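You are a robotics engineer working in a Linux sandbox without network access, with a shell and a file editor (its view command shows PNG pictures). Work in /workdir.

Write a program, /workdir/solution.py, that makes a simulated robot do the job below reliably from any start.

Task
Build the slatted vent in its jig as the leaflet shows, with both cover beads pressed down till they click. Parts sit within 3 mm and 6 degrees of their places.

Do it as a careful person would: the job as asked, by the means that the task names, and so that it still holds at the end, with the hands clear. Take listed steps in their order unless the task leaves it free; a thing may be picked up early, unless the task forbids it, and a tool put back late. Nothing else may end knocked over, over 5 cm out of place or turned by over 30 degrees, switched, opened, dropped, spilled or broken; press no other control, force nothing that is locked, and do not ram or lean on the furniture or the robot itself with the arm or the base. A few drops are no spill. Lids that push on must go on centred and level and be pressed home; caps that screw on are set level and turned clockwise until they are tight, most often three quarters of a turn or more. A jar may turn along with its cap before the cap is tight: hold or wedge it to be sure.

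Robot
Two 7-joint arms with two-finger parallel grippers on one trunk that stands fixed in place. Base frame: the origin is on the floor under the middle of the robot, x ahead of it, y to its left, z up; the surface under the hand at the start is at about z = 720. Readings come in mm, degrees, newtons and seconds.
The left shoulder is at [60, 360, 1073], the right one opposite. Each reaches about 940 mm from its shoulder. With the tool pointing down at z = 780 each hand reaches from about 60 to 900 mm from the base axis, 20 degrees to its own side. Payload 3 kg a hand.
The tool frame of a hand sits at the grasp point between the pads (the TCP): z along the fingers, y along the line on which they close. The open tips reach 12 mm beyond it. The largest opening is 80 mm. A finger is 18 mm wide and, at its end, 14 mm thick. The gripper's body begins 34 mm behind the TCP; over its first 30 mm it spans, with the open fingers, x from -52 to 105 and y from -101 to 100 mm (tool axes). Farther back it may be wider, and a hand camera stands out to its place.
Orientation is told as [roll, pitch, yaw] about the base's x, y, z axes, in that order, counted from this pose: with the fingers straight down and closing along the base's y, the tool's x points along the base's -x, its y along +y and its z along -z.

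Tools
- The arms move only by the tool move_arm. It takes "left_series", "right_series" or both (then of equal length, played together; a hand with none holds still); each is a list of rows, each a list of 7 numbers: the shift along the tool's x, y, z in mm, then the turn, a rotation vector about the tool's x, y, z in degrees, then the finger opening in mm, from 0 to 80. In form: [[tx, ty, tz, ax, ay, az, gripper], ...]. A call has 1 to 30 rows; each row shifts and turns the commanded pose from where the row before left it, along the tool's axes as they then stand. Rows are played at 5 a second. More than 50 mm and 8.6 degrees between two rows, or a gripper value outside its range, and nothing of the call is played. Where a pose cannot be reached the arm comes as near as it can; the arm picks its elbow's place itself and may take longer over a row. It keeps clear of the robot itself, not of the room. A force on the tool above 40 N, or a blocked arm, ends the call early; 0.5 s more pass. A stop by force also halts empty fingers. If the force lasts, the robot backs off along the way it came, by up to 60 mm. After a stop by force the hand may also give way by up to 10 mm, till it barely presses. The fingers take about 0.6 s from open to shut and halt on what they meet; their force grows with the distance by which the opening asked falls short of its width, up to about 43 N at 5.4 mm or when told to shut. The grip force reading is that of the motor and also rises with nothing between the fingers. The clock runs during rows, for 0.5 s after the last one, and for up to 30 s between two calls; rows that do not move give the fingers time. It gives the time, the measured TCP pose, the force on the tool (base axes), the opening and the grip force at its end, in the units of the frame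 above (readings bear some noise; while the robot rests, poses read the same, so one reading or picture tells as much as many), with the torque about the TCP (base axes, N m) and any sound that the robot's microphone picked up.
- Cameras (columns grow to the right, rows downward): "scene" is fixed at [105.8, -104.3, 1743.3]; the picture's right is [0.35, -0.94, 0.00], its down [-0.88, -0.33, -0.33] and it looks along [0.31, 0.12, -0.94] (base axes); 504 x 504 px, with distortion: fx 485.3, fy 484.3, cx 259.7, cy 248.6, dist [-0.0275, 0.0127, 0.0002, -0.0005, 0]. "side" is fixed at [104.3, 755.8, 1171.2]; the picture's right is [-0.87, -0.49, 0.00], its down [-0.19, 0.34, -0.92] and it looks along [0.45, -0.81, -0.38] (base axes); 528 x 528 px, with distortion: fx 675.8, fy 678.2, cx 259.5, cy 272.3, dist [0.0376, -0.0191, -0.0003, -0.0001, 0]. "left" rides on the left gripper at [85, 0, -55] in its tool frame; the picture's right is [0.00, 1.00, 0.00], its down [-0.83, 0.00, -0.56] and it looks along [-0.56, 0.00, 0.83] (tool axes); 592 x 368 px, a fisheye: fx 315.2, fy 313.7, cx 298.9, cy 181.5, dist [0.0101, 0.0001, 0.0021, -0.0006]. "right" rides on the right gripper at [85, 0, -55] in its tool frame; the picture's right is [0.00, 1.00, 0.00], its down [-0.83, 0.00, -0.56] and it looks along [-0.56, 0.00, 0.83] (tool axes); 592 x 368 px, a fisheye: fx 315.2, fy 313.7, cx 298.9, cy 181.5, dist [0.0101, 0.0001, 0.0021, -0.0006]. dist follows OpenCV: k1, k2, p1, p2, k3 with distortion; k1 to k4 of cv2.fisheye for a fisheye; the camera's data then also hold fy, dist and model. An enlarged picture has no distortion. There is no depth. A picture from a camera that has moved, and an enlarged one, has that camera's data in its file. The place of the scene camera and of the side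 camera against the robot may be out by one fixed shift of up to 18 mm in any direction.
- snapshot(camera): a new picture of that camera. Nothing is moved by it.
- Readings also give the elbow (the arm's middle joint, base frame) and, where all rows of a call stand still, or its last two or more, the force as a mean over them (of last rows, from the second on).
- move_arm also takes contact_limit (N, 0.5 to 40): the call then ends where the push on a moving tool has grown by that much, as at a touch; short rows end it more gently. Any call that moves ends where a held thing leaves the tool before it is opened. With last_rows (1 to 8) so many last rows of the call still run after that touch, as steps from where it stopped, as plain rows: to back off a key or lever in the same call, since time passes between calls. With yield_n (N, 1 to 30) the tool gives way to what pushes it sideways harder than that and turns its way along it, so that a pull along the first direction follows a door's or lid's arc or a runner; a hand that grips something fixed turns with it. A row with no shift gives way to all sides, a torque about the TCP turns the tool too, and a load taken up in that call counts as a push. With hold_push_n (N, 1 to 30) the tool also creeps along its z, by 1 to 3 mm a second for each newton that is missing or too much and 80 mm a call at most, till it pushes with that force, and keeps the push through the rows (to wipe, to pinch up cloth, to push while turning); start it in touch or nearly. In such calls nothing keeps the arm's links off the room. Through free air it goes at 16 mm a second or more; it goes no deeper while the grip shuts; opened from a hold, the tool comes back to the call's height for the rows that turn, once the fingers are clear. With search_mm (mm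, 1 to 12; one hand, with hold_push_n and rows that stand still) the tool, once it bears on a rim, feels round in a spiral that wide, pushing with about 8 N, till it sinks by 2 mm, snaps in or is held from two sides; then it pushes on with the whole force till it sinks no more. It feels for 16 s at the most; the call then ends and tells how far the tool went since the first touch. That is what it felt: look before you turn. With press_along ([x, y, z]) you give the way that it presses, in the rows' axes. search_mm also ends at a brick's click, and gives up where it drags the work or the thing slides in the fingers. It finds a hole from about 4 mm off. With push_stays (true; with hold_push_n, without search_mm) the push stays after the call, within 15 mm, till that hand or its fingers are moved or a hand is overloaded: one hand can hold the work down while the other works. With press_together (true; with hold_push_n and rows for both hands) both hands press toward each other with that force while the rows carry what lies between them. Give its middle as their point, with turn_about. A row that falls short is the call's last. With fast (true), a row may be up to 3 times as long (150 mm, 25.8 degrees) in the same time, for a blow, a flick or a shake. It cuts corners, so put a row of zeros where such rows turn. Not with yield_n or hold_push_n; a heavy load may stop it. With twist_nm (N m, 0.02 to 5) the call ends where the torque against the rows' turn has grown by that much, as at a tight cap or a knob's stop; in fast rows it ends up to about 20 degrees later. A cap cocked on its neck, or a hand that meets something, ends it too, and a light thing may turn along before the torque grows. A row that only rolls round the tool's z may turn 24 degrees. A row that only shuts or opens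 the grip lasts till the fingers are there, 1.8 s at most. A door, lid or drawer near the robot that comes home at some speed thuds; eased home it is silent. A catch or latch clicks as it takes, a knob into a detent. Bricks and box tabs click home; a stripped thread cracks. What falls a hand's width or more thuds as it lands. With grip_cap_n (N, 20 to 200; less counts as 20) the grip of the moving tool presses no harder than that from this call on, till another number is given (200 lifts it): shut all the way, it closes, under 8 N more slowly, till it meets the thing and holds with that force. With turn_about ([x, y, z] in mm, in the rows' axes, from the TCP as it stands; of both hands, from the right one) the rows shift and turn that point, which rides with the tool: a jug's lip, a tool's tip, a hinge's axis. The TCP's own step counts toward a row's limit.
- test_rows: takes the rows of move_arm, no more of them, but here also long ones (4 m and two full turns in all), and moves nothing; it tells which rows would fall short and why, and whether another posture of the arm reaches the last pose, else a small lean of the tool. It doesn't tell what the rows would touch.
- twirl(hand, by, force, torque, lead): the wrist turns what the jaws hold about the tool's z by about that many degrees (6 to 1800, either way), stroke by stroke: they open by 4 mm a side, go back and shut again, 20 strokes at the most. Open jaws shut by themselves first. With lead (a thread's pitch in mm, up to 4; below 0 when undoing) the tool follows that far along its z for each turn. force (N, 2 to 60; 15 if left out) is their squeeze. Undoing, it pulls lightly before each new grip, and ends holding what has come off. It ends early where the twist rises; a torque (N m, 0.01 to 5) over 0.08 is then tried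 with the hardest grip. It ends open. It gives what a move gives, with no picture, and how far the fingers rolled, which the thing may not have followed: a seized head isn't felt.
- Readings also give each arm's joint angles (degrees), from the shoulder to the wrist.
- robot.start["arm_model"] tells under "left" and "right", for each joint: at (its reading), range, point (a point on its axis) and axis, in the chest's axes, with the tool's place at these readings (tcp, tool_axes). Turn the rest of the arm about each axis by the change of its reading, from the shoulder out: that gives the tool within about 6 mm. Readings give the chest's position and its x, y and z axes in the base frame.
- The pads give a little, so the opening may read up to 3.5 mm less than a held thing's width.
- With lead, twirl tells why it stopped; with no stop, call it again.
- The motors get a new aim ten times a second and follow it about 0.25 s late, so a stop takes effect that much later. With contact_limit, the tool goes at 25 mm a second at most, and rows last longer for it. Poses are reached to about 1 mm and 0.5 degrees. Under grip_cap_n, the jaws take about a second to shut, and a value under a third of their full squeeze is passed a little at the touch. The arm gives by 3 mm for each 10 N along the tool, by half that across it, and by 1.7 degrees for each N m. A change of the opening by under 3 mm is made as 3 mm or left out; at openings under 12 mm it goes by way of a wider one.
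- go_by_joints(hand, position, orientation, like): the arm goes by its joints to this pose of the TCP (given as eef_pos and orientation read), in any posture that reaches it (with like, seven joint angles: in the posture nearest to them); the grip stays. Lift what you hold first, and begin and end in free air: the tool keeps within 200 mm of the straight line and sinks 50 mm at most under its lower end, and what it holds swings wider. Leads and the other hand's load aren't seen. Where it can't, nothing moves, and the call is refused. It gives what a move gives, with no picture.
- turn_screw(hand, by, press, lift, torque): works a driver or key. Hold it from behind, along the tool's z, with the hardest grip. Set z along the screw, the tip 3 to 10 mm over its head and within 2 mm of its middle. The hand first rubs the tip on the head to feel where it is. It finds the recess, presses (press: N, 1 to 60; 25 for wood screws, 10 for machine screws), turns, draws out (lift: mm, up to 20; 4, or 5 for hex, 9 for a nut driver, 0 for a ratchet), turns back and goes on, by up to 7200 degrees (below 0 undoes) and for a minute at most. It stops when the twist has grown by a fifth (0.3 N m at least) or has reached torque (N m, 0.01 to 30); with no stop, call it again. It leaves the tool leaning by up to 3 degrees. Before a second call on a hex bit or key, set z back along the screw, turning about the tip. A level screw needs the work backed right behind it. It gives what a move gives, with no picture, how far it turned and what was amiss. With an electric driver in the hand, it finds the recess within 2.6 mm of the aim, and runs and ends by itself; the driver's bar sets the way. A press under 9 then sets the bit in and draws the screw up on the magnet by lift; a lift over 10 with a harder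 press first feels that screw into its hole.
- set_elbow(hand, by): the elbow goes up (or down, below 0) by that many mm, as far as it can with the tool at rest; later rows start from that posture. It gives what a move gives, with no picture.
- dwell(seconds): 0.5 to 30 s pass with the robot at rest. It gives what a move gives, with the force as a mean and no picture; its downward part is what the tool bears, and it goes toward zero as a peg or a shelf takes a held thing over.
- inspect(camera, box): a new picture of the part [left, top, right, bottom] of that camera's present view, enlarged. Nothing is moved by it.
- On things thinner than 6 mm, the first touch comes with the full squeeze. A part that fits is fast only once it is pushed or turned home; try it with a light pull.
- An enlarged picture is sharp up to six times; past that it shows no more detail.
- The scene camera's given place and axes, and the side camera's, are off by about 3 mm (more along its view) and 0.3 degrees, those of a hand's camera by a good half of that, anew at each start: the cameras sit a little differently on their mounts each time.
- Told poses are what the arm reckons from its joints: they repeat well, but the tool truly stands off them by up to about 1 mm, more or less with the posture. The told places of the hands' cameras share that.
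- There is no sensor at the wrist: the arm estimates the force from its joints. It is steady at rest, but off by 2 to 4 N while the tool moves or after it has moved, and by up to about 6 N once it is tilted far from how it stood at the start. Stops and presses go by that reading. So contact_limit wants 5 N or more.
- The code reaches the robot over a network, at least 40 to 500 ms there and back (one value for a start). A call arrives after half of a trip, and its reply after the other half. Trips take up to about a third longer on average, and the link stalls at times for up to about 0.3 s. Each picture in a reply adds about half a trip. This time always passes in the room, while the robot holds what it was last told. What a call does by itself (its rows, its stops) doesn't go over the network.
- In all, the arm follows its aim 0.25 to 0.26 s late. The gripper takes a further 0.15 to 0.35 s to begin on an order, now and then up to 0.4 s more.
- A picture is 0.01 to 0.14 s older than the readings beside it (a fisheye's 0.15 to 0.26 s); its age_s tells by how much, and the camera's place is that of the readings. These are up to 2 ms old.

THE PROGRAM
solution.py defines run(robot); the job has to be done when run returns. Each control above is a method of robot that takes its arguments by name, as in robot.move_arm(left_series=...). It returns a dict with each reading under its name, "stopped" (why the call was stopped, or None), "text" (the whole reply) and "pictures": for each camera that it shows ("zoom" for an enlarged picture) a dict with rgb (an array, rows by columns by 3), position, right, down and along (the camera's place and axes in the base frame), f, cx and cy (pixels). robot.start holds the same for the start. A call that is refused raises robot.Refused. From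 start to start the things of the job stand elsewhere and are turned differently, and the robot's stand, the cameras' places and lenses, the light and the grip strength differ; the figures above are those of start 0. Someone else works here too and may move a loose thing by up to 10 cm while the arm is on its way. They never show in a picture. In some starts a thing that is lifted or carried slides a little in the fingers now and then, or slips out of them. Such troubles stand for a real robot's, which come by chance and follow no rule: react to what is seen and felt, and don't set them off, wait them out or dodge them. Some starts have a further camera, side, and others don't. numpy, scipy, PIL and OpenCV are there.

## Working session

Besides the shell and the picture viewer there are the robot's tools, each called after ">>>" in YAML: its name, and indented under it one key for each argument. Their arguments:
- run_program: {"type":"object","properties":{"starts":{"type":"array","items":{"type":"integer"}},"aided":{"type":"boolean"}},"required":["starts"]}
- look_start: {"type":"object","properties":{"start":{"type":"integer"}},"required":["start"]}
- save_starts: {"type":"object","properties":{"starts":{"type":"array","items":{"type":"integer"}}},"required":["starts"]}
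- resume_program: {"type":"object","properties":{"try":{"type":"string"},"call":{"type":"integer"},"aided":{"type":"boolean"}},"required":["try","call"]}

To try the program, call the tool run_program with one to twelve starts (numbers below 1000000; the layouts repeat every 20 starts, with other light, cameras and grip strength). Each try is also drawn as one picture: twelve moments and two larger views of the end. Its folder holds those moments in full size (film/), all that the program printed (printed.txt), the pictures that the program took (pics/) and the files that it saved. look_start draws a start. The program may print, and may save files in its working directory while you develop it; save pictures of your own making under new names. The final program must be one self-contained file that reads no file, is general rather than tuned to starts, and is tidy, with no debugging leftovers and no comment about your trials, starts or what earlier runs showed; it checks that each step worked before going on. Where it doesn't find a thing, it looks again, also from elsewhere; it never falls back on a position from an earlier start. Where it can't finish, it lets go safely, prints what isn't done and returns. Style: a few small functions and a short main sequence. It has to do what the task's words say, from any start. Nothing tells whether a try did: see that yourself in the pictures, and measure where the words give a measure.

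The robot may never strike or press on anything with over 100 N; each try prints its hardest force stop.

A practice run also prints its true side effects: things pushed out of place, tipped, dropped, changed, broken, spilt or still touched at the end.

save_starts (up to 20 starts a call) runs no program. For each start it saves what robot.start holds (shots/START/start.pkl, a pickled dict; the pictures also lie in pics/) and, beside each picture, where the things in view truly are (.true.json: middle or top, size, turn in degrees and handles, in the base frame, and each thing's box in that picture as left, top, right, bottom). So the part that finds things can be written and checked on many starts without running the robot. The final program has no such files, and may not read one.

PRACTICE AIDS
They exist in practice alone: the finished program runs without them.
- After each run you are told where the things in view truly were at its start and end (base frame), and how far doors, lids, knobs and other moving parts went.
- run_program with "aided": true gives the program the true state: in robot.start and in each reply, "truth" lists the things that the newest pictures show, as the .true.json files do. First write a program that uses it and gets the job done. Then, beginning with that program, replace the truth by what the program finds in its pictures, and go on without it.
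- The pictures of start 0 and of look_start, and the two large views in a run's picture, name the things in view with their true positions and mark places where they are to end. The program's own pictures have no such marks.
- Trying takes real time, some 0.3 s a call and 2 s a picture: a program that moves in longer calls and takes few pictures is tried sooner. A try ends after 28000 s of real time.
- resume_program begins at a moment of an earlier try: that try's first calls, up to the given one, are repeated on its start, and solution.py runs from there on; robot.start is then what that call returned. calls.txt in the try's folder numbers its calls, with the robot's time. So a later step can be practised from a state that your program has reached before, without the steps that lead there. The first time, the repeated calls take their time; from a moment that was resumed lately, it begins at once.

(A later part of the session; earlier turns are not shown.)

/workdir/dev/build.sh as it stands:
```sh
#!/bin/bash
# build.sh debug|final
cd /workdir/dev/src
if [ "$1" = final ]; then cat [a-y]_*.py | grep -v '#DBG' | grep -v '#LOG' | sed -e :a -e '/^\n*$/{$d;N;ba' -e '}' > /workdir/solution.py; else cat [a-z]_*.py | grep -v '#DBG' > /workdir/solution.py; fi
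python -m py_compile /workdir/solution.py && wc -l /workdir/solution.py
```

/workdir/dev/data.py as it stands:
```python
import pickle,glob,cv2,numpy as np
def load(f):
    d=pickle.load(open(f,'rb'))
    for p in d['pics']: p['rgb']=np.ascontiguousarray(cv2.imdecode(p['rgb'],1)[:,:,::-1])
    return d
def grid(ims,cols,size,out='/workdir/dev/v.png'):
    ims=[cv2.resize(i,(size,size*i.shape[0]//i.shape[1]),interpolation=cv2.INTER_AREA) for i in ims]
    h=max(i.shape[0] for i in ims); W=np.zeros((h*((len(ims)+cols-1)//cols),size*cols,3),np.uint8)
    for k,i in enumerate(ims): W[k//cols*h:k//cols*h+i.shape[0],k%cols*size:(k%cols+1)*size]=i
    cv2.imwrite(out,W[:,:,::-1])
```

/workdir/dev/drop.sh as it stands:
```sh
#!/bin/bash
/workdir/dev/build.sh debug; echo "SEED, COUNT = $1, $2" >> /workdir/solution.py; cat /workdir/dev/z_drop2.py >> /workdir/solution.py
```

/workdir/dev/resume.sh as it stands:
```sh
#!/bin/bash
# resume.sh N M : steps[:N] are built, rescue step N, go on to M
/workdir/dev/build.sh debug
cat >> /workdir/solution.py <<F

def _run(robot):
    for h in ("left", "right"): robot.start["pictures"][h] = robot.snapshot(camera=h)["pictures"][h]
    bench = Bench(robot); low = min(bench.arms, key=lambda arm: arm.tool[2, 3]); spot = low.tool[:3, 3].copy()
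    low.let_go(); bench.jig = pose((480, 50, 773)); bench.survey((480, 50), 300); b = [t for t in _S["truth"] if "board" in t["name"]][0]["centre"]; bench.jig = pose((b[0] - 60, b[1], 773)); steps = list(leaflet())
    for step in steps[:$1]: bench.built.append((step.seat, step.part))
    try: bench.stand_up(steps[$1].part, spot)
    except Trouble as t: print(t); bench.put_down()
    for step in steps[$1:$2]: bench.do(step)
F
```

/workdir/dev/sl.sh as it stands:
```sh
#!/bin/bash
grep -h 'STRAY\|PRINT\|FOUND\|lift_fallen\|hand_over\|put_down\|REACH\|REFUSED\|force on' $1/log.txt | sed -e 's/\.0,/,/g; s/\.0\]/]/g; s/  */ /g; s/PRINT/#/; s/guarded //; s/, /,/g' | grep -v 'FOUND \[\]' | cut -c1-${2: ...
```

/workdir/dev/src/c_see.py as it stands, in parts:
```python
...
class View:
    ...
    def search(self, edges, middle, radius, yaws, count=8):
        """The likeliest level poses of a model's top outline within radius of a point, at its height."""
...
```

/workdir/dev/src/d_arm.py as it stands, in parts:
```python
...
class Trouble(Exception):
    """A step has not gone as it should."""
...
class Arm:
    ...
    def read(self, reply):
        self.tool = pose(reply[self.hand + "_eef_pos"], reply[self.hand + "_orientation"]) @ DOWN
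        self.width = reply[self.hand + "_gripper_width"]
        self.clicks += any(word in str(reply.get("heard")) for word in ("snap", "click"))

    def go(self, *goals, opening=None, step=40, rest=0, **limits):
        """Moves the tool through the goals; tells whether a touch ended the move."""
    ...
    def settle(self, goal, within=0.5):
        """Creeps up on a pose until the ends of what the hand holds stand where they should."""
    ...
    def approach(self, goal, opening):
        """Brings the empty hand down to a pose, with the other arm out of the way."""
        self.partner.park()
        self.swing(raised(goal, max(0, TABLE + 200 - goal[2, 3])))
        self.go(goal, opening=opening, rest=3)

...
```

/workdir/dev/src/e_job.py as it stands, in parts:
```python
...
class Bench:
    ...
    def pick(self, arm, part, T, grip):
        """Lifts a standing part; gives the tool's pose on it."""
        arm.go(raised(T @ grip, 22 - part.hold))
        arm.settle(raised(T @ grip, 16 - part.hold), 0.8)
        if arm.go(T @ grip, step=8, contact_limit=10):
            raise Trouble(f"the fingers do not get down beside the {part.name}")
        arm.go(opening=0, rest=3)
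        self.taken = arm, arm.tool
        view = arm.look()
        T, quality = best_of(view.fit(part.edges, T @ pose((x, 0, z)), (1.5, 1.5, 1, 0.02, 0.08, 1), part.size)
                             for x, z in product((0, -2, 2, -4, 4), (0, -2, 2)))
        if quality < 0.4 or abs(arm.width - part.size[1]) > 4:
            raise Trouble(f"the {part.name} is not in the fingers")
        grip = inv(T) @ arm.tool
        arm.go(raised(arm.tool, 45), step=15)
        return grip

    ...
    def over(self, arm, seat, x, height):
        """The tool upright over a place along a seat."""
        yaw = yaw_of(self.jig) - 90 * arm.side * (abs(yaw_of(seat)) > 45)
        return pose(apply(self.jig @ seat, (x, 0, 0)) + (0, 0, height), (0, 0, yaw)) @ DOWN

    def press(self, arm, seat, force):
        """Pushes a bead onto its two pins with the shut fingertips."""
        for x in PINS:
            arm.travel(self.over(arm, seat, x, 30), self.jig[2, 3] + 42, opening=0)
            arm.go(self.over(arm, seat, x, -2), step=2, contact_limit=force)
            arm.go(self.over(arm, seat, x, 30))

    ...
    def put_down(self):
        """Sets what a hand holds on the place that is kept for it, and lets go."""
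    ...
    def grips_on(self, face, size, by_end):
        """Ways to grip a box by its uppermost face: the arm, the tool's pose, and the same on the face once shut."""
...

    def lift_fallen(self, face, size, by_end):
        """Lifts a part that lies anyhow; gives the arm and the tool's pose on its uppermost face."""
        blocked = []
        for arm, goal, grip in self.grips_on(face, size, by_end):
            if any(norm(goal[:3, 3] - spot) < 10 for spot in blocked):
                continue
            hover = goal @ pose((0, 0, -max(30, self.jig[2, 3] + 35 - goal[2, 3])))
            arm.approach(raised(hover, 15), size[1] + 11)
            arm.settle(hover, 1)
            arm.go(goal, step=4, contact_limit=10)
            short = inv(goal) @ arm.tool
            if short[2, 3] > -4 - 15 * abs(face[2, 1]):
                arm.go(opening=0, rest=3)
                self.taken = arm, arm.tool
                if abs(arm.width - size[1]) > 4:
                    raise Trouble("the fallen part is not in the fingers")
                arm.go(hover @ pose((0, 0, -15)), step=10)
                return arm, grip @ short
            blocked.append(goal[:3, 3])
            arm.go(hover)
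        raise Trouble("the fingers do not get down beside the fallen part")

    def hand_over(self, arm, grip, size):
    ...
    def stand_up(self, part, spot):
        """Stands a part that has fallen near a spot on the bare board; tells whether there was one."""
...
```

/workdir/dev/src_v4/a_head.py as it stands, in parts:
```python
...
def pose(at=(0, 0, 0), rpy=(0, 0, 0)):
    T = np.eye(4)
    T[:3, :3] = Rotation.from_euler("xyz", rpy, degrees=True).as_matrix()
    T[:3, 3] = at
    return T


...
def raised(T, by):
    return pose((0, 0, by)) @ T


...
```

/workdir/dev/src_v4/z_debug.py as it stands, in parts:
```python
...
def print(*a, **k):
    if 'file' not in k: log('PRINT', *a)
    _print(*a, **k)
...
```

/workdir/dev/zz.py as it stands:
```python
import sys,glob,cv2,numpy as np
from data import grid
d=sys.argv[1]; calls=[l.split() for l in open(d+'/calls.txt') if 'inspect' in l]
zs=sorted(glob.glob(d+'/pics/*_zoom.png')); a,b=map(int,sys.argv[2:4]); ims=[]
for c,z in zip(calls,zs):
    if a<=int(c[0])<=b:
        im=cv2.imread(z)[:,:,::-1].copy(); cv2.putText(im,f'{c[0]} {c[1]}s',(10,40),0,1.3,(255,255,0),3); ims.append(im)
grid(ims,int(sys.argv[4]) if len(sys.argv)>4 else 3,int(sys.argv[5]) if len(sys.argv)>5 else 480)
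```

```bash
cd /workdir/runs; ../dev/sl.sh 026_start103 170 | head -24; echo; grep -n 'passed its limit\|40 N' -B3 -A3 026_start147/log.txt | cut -c1-200; echo; grep -n 'does not go in' -B42 026_start100/log.txt | grep -v 'LOOK\|call ' | cut -c1-170 | tail -34
```

```text
 87.4 # right arm stopped: stopped in row 3 (right hand): the held thing left the tool; the commanded pose is now the measured one
105.2 FOUND 0.57
105.2 STRAY rail views 16 spot [ 527. -200. 818.] -> [ 527. -245. 747. -90. -0. 180.] | rail est-true [0.5 0.3 1. ] tilt 90 TRUTH [([527,-228,746],13,90)]
123.6 call 78 stop: stopped in row 13 (right hand): the force on the tool changed by as mu heard: None [472.5,-227.4,764.6] [-3.7,-0.1,3.3]
123.6 lift_fallen left [ 1.13 -0.08 -7.13 0.08 0.11 0.15] True
136.1 call 84 stop: stopped in row 12 (right hand): the force on the tool changed by as mu heard: None [581.3,-227.9,770.3] [-1.6,-0.8,1.2]
136.1 lift_fallen left [ -0.39 -0.08 -13.77 -0.08 -0.11 0.05] True
148.6 call 90 stop: stopped in row 12 (right hand): the force on the tool changed by as mu heard: None [501.2,-227.6,770.1] [-0.8,-2.4,0.3]
148.6 lift_fallen left [ -0.52 -0.12 -12.87 0.28 -0.49 0.05] True
162.4 call 97 stop: stopped in row 13 (right hand): the force on the tool changed by as mu heard: None [554.1,-227.3,769.9] [-1.4,0.4,0.6]
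162.4 lift_fallen left [ -0.58 -0.51 -13.13 -0.38 -0.21 0.04] True
174.9 call 103 stop: stopped in row 12 (right hand): the force on the tool changed by as mu heard: None [526.7,-227.5,770.2] [-0.7,-0.4,-0.7]
174.9 lift_fallen left [ -0.52 0.14 -13.19 0.08 0.3 -0.06] True
175.8 # the fingers do not get down beside the fallen part
190.7 FOUND 0.62
190.7 STRAY rail views 19 spot [ 525. -228. 808.] -> [ 527. -245. 747. 90. 0. -0.] | rail est-true [-0.2 0.6 0.9] tilt 90 TRUTH [([527,-228,746],12,90)]
209.8 call 121 stop: stopped in row 13 (right hand): the force on the tool changed by as mu heard: None [472.1,-227.1,764.8] [-2.2,-0.9,1.6]
209.8 lift_fallen left [ 0.77 -0.01 -7.62 -0.01 0. 0. ] True
222.4 call 127 stop: stopped in row 13 (right hand): the force on the tool changed by as mu heard: None [581.3,-227.8,770.2] [0.6,-0.5,1]
222.4 lift_fallen left [ 0.4 -0.06 -13.58 0.01 -0. 0.1 ] True
234.9 call 133 stop: stopped in row 13 (right hand): the force on the tool changed by as mu heard: None [499.9,-227.4,770.3] [-2.1,-1.3,0.7]
234.9 lift_fallen left [ 0. -0.11 -13.26 -0.11 -0.1 -0.1 ] True
247.1 call 139 stop: stopped in row 12 (right hand): the force on the tool changed by as mu heard: None [554,-227.4,770.2] [-0.3,0.1,2.4]
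247.1 lift_fallen left [ 0.1 -0.27 -13.44 0.01 0.2 0.3 ] True

283-399.9    ENDS cover bead [-0.94 -0.68] [0.9  0.12] [ 0.34 -0.11]
284-408.9    call 312 stop: stopped in row 16 (right hand): the force on the tool changed by as mu heard: snap [425.9, -19.7, 794.3] [1.1, -0.9, 0.4]
285-408.9    guarded press left [ -0.52  -0.46 -13.89   0.1    0.2   -0.07] True
286:414.9    call 315 stop: stopped in row 13 (right hand): the force on the tool passed its limit heard: None [426.4, 100.1, 794.7] [0.0, -0.5, -0.6]
287-414.9    guarded press left [ -0.32  -0.81 -14.29  -0.     0.1    0.43] True
288-418.2 LOOK v070 call 318 is_seated r w 59.6 [424.8  40.1 837.2   0.    0.1  90. ] [ 24  23  23 128 -18  31 -30]
289-418.2    fit sight_jig 0.00 shift [-0.  0.  0.  0.  0.  0.] 

44-100.5    guarded insert left [ -0.51  -1.05 -35.42   0.01   0.42   0.55] True
46-100.5    best sight_grip 0.43 [-0.37  0.17  0.59  0.    0.08  0.28] | rail est-true [55.6 -0.1 -0.9] tilt 2
47-100.5    best sight_grip 0.53 [-0.23  0.04  0.46  0.    0.07  0.11] | rail est-true [55.8 -0.3 -1. ] tilt 2
48-100.5    ENDS rail [35.52 34.24] [ 0.1  -0.77] [-0.2  -1.35]
50-105.7    guarded insert left [ -0.24   0.7  -34.9    0.01  -0.01   0.04] True
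52-105.7    best sight_grip 0.31 [-0.45 -0.49 -0.32  0.    0.09 -0.9 ] | rail est-true [55.3 -0.2 -2.3] tilt 3
53-105.7    best sight_grip 0.42 [-0.2  -0.18  0.97  0.01  1.22 -0.08] | rail est-true [55.2  0.1 -1. ] tilt 3
54-105.7    ENDS rail [36.45 33.28] [-0.19  1.56] [1.72 1.41]
56-109.7    guarded insert left [ -1.56  -0.59 -35.07   0.19   0.21   0.02] True
58-109.7    best sight_grip 0.36 [ 0.13  0.05  0.74  0.   -0.02  0.1 ] | rail est-true [55.5  0.4 -0.1] tilt 3
59-109.7    best sight_grip 0.51 [ 0.08  0.08  0.6   0.   -0.07  0.15] | rail est-true [55.4  0.4 -0.2] tilt 3
60-109.7    ENDS rail [34.89 34.51] [ 0.68 -1.05] [-1.21 -0.89]
62-116.4    guarded insert left [ -0.62  -1.01 -35.49  -0.31   0.05  -0.03] True
64-116.4    best sight_grip 0.34 [-0.13 -0.24  0.08  0.    0.04 -0.27] | rail est-true [55.5 -0.4 -0.3] tilt 3
65-116.4    best sight_grip 0.47 [-0.07 -0.15  0.09  0.    0.03 -0.13] | rail est-true [55.6 -0.3 -0.3] tilt 3
66-116.4    ENDS rail [34.69 34.47] [ 0.81 -0.91] [-0.78 -1.04]
68-120.4    guarded insert left [ -1.77  -0.16 -35.25   0.1    0.18   0.3 ] True
70-120.4    best sight_grip 0.36 [-0.13 -0.27  0.67 -0.    0.01 -0.25] | rail est-true [56.2 -0.7  0. ] tilt 3
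71-120.4    best sight_grip 0.48 [-0.01 -0.13  0.45 -0.   -0.05 -0.11] | rail est-true [56.4 -0.6 -0.2] tilt 3
72-120.4    ENDS rail [34.9  34.56] [-0.4  -0.04] [ 0.51 -0.58]
74-125.3    guarded insert left [ -1.41  -0.09 -34.91   0.09   0.13  -0.19] True
76-125.3    best sight_grip 0.35 [-0.09 -0.01  0.44  0.   -0.02 -0.02] | rail est-true [55.6 -0.4 -0.5] tilt 4
77-125.3    best sight_grip 0.48 [-0.05  0.05  0.36  0.   -0.05  0.05] | rail est-true [55.6 -0.3 -0.6] tilt 4
78-125.3    ENDS rail [34.4  34.19] [2.85 0.23] [-0.08  0.53]
80-132.8    guarded insert left [ -1.74  -0.05 -35.26  -0.01   0.18  -0.14] True
82-132.8    best sight_grip 0.33 [ 0.02 -0.25  0.4  -0.   -0.01 -0.24] | rail est-true [55.2 -0.5 -0.2] tilt 4
83-132.8    best sight_grip 0.46 [ 0.13 -0.03  0.32 -0.   -0.06  0.01] | rail est-true [55.4 -0.3 -0.3] tilt 4
84-132.8    ENDS rail [34.77 34.44] [-1.41  0.19] [-0.    0.38]
85:134.3 PRINT the rail does not go in
```

```bash
cd /workdir/dev; grep -h LOOK ../runs/026_start103/log.txt | cut -c1-60 | sed -n 10,20p; python zz.py ../runs/026_start103 55 80 3 520
```

```text
 68.0 LOOK v010 call 44 is_seated r w 60.1 [625.6  -9.2 828.
 73.4 LOOK v011 call 48 survey r w 80.0 [ 517.1 -269.8 1022.
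 79.1 LOOK v012 call 52 look_closely r w 24.8 [ 527.5 -199.3
 85.4 LOOK v013 call 58 pick r w 17.4 [ 527.8 -199.6  773.7 
 94.4 LOOK v014 call 65 survey r w 80.0 [ 467.7 -199.9  973.
 99.2 LOOK v015 call 69 survey r w 80.0 [ 488.9 -154.6  972.
105.2 LOOK v016 call 73 survey r w 80.0 [ 488.5 -246.3  972.
179.9 LOOK v017 call 108 survey r w 80.0 [ 466.2 -227.2  973
184.8 LOOK v018 call 112 survey r w 80.0 [ 486.9 -181.8  972
190.7 LOOK v019 call 116 survey r w 80.0 [ 486.9 -273.7  973
265.0 LOOK v020 call 150 survey r w 80.0 [ 465.9 -228.2  972
```

View /workdir/dev/v.png

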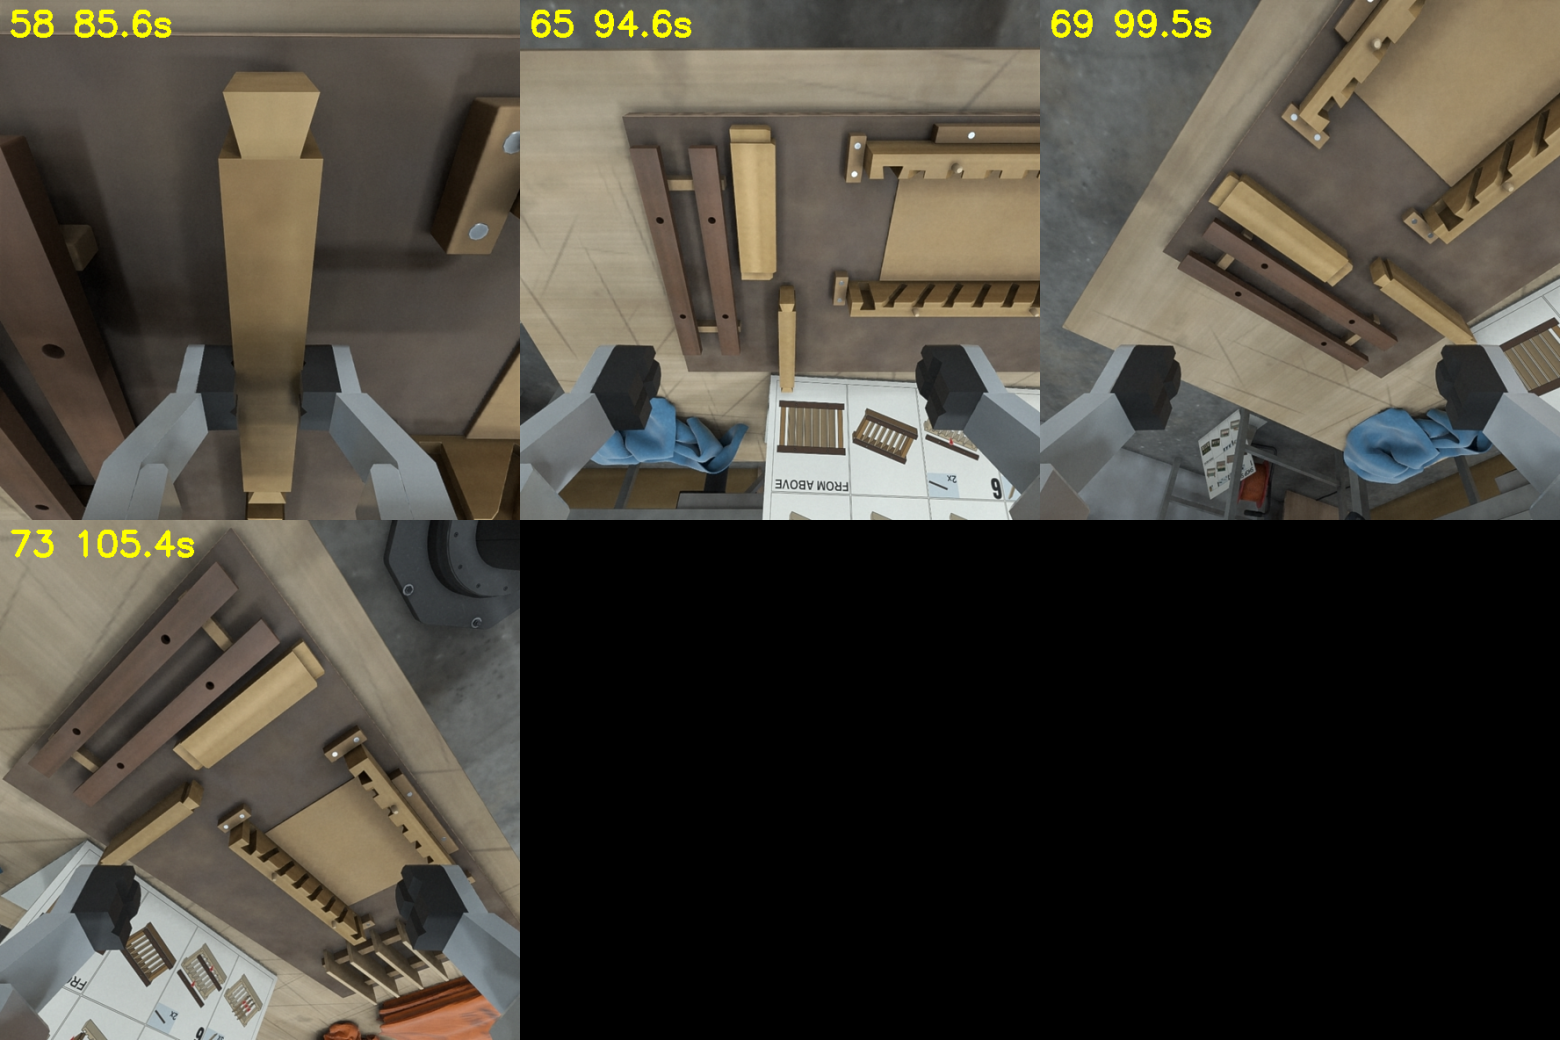

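```bash
cd /workdir/runs; cat 01[2-8]*/log.txt 02[1-6]*/log.txt | grep 'best pick' | python -c "
import sys,re,collections,numpy as np
D=collections.defaultdict(list)
for l in sys.stdin:
    m=re.search(r'best pick (\S+) .*\| (\w+) est-true \[(.*?)\]',l)
    if m: D[m[2]].append((float(m[1]),np.linalg.norm(np.array(m[3].split(),float))))
for k,v in D.items():
    v=np.array(v); g=v[v[:,1]<4]; b=v[v[:,1]>=4]
    print(k,len(g),'good lowest',np.sort(g[:,0])[:12],'bad',b[np.argsort(-b[:,0])].round(2).tolist()[:8])
"; grep -n 'best pick\|look_closely' 026_start100/log.txt | sed -n 3,8p | cut -c1-170; grep -n 'best look_closely' -h 01[2-8]*/log.txt 02[1-6]*/log.txt | wc -l
```

```text
stile 44 good lowest [0.72 0.72 0.73 0.75 0.76 0.77 0.78 0.78 0.78 0.79 0.79 0.79] bad []
rail 84 good lowest [0.75 0.75 0.76 0.77 0.78 0.78 0.78 0.79 0.79 0.79 0.79 0.79] bad [[0.44, 56.39], [0.33, 64.21]]
slat 196 good lowest [0.76 0.77 0.8  0.8  0.81 0.81 0.81 0.81 0.81 0.81 0.82 0.82] bad [[0.63, 9.77]]
bead 58 good lowest [0.78 0.79 0.79 0.79 0.8  0.8  0.8  0.81 0.81 0.82 0.82 0.82] bad []
13: 39.6    best pick 0.81 [-0.24 -0.3   0.4   0.    0.02 -0.07] | stile est-true [-0.2 -0.7  0.4] tilt 0
34: 80.8 LOOK v012 call 50 look_closely l w 25.0 [ 366.9 -167.1  842.7    0.2   -0.1  172.1] [ -1  63  70 109 -69  64 -90]
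35: 80.8    best look_closely 0.89 [ 0.74  0.13  0.64  0.   -0.04 -0.02] | rail est-true [-0.4  0.   0.5] tilt 0
38: 88.2    best pick 0.44 [ 1.44  0.1  -0.04 -0.   -0.04 -0.56] | rail est-true [-55.8   8.1   0.5] tilt 1
102:196.8 LOOK v027 call 130 look_closely r w 24.9 [ 422.9 -175.2  842.8   -0.2   -0.2   -7.8] [ -1   5  26 155  -8  20  40]
103:196.8    best look_closely 0.94 [-0.22  0.19  1.14  0.   -0.02 -0.06] | rail est-true [ 0.5 -0.1  1. ] tilt 0
762
```

```bash
cd /workdir/dev/src; cat > ../edit.py <<'E'
def sub(f, *pairs):
    s = open(f).read()
    for a, b in pairs:
        assert s.count(a) == 1, (f, a, s.count(a))
        s = s.replace(a, b)
    open(f, 'w').write(s)
E
PYTHONPATH=.. python - <<'E'
from edit import sub
sub('e_job.py',
("if quality < 0.4 or abs(arm.width", "if quality < 0.6 or abs(arm.width"),
("arm.go(self.over(arm, seat, x, -2), step=2, contact_limit=force)", "arm.go(self.over(arm, seat, x, -2), step=1.3, contact_limit=force)"),
('''    def lift_fallen(self, face, size, by_end):
''', '''    def feel_down(self, arm, goal, opening):
        """Lowers the hand toward a pose until it touches something; gives the pose from which it set out."""
        hover = goal @ pose((0, 0, -max(30, self.jig[2, 3] + 35 - goal[2, 3])))
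        arm.approach(raised(hover, 15), opening)
        arm.settle(hover, 1)
        arm.go(goal, step=4, contact_limit=10)
        return hover

    def drag_clear(self, face, size):
        """Drags a part by its uppermost face toward a side on which the shut fingertips find room."""
        for (arm, middle, _), side in product(self.grips_on(face, size, False)[:1], (1, -1)):
            beside = middle @ pose((0, side * (size[1] / 2 + 17), 0))
            self.feel_down(arm, beside, 0)
            if norm((beside - arm.tool)[:3, 3]) < 4:
                self.feel_down(arm, middle, 0)
                arm.go(rest=4, hold_push_n=10)
                arm.go(arm.tool @ pose((0, 20 * side, 0)), step=2.5, hold_push_n=10)
                return

    def lift_fallen(self, face, size, by_end):
'''),
('''            hover = goal @ pose((0, 0, -max(30, self.jig[2, 3] + 35 - goal[2, 3])))
            arm.approach(raised(hover, 15), size[1] + 11)
            arm.settle(hover, 1)
            arm.go(goal, step=4, contact_limit=10)
            short''', '''            hover = self.feel_down(arm, goal, size[1] + 11)
            short'''),
('''            arm.go(hover)
        raise Trouble("the fingers do not get down beside the fallen part")''', '''            arm.go(hover)
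        self.drag_clear(face, size)
        raise Trouble("the fingers do not get down beside the fallen part")'''))
sub('../resume.sh',
('''    try: bench.stand_up(steps[$1].part, spot)
    except Trouble as t: print(t); bench.put_down()
''', '''    for _ in range(4):
        try: bench.stand_up(steps[$1].part, spot); break
        except Trouble as t: print(t); spot = min((a.tool[:3, 3] for a in bench.arms), key=lambda p: p[2]); bench.put_down()
'''))
sub('../sl.sh', ("lift_fallen", "feel_down"))
E
cd ..; ./resume.sh 1 2; sed -n 57,64p ../runs/026_start103/calls.txt
```

```text
983 /workdir/solution.py
57 85.4 s move_arm
58 85.6 s inspect
59 87.4 s move_arm
60 88.9 s move_arm
61 90.0 s move_arm
62 91.1 s move_arm
63 92.4 s go_by_joints
64 94.4 s move_arm
```

>>> resume_program:
  try: "026_start103"
  call: 59
  aided: true

```text
start 103: the program ran to its end; ended at 328 s after 134 calls; force stops 0; side effects: none; picture: runs/027_start103/film.png
truly, at the start (base frame, mm): far vent stile middle [710.0, -10.0, 759.0], turned -90.0 degrees; dovetailed rail middle [527.0, -200.0, 755.0], turned -90.0 degrees; dovetailed rail middle [693.0, -200.0, 755.0], turned -90.0 degrees; vent slat middle [495.0, 225.0, 754.0], turned 0.0 degrees; vent slat middle [537.0, 225.0, 754.0], turned 0.0 degrees; vent slat middle [579.0, 225.0, 754.0], turned 0.0 degrees; vent slat middle [621.0, 225.0, 754.0], turned 0.0 degrees; vent slat middle [663.0, 225.0, 754.0], turned 0.0 degrees; vent slat middle [705.0, 225.0, 754.0], turned 0.0 degrees; walnut cover bead middle [590.0, -268.0, 753.0], turned 0.0 degrees; walnut cover bead middle [590.0, -315.0, 753.0], turned 0.0 degrees; near vent stile middle [475.0, -10.0, 759.0], turned -90.0 degrees; vent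 kit board middle [610.0, -10.0, 734.0], turned -90.0 degrees; folded orange t-shirt middle [620.0, 561.0, 749.0], turned -89.0 degrees; folded orange t-shirt middle [626.0, 553.0, 729.0], turned -91.0 degrees
truly, at the end (base frame, mm): far vent stile middle [626.0, -10.0, 759.0], turned -90.0 degrees; dovetailed rail middle [711.0, -10.0, 755.0], turned 0.0 degrees; dovetailed rail middle [551.0, -118.0, 755.0], turned -90.0 degrees; vent slat middle [495.0, 225.0, 754.0], turned 0.0 degrees; vent slat middle [537.0, 225.0, 754.0], turned 0.0 degrees; vent slat middle [579.0, 225.0, 754.0], turned 0.0 degrees; vent slat middle [621.0, 225.0, 754.0], turned 0.0 degrees; vent slat middle [663.0, 225.0, 754.0], turned 0.0 degrees; vent slat middle [705.0, 225.0, 754.0], turned 0.0 degrees; walnut cover bead middle [591.0, -269.0, 753.0], turned 0.0 degrees; walnut cover bead middle [590.0, -315.0, 753.0], turned 0.0 degrees; near vent stile middle [475.0, -9.0, 759.0], turned -90.0 degrees; vent kit board middle [610.0, -10.0, 734.0], turned -90.0 degrees; folded orange t-shirt middle [620.0, 561.0, 749.0], turned -89.0 degrees; folded orange t-shirt middle [626.0, 553.0, 729.0], turned -91.0 degrees; vent leaflet middle [911.0, -22.0, 853.0], turned -95.0 degrees
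the fingers do not get down beside the fallen part
calls 134 pics 15 sim 327 real 253
```

```bash
cd /workdir/runs; ../dev/sl.sh 027_start103 190 | tail -18; ls 027_start103/film
```

```text
155.2 call 39 stop: stopped in row 12 (right hand): the force on the tool changed by as mu heard: None [581.6,-228,770.2] [-0.1,0.3,1.7]
155.2 feel_down left [ 0.59 -0.02 -13.54 -0.19 -0.27 0.06] True
167.9 call 45 stop: stopped in row 12 (right hand): the force on the tool changed by as mu heard: None [500.5,-227.6,770.1] [-2.1,-0.6,0.3]
167.9 feel_down left [ -0.49 -0.2 -13.11 -0.01 -0.13 -0.04] True
180.3 call 51 stop: stopped in row 12 (right hand): the force on the tool changed by as mu heard: None [553.8,-227.1,770] [-0.4,-1.3,-0.6]
180.3 feel_down left [ -0.22 -0.71 -13.22 -0.09 0.13 0.36] True
192.8 call 57 stop: stopped in row 12 (right hand): the force on the tool changed by as mu heard: None [525.6,-228.1,770.2] [-1.5,-0.2,-0.4]
192.8 feel_down left [ -0.09 -0.5 -13.31 0.49 -0.13 0.06] True
202.5 feel_down left [-0.87 -0.07 -0.36 -0.11 0.17 -0.04] False
211.3 call 68 stop: stopped in row 13 (right hand): the force on the tool changed by as mu heard: None [526,-227.5,767.3] [-1.2,-1,-0.4]
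211.3 feel_down left [ -0.5 0.09 -10.41 -0.01 -0.23 -0.04] True
215.1 # the fingers do not get down beside the fallen part
230.2 FOUND 0.60
230.2 STRAY rail views 9 spot [ 528. -209. 767.] -> [ 528. -227. 747. -90. -0. 180.] | rail est-true [0.1 0.8 1.2] tilt 90 TRUTH [([528,-210,746],11,90)]
250.4 feel_down left [ 0.28 -0.43 -0.06 -0.06 -0.08 -0.03] False
267.5 hand_over left [-0.32 0.21 -0.21 0.1 0. -0. ] False
284.9 call 104 stop: stopped in row 10 (left hand): the force on the tool changed by as muc heard: None [710.2,38.8,772.6] [-1,-0.1,1.3]
284.9 put_down left [ -0.39 -0.1 -10.24 -0. 0.03 0.37] True
00_0s.png
01_20s.png
02_44s.png
03_62s.png
04_79s.png
05_97s.png
06_123s.png
07_151s.png
08_187s.png
09_223s.png
10_285s.png
11_328s.png
```

```bash
cd /workdir/dev; rm -rf src_v4; cp -r src src_v4; ./drop.sh 2 4
```

```text
983 /workdir/solution.py
```

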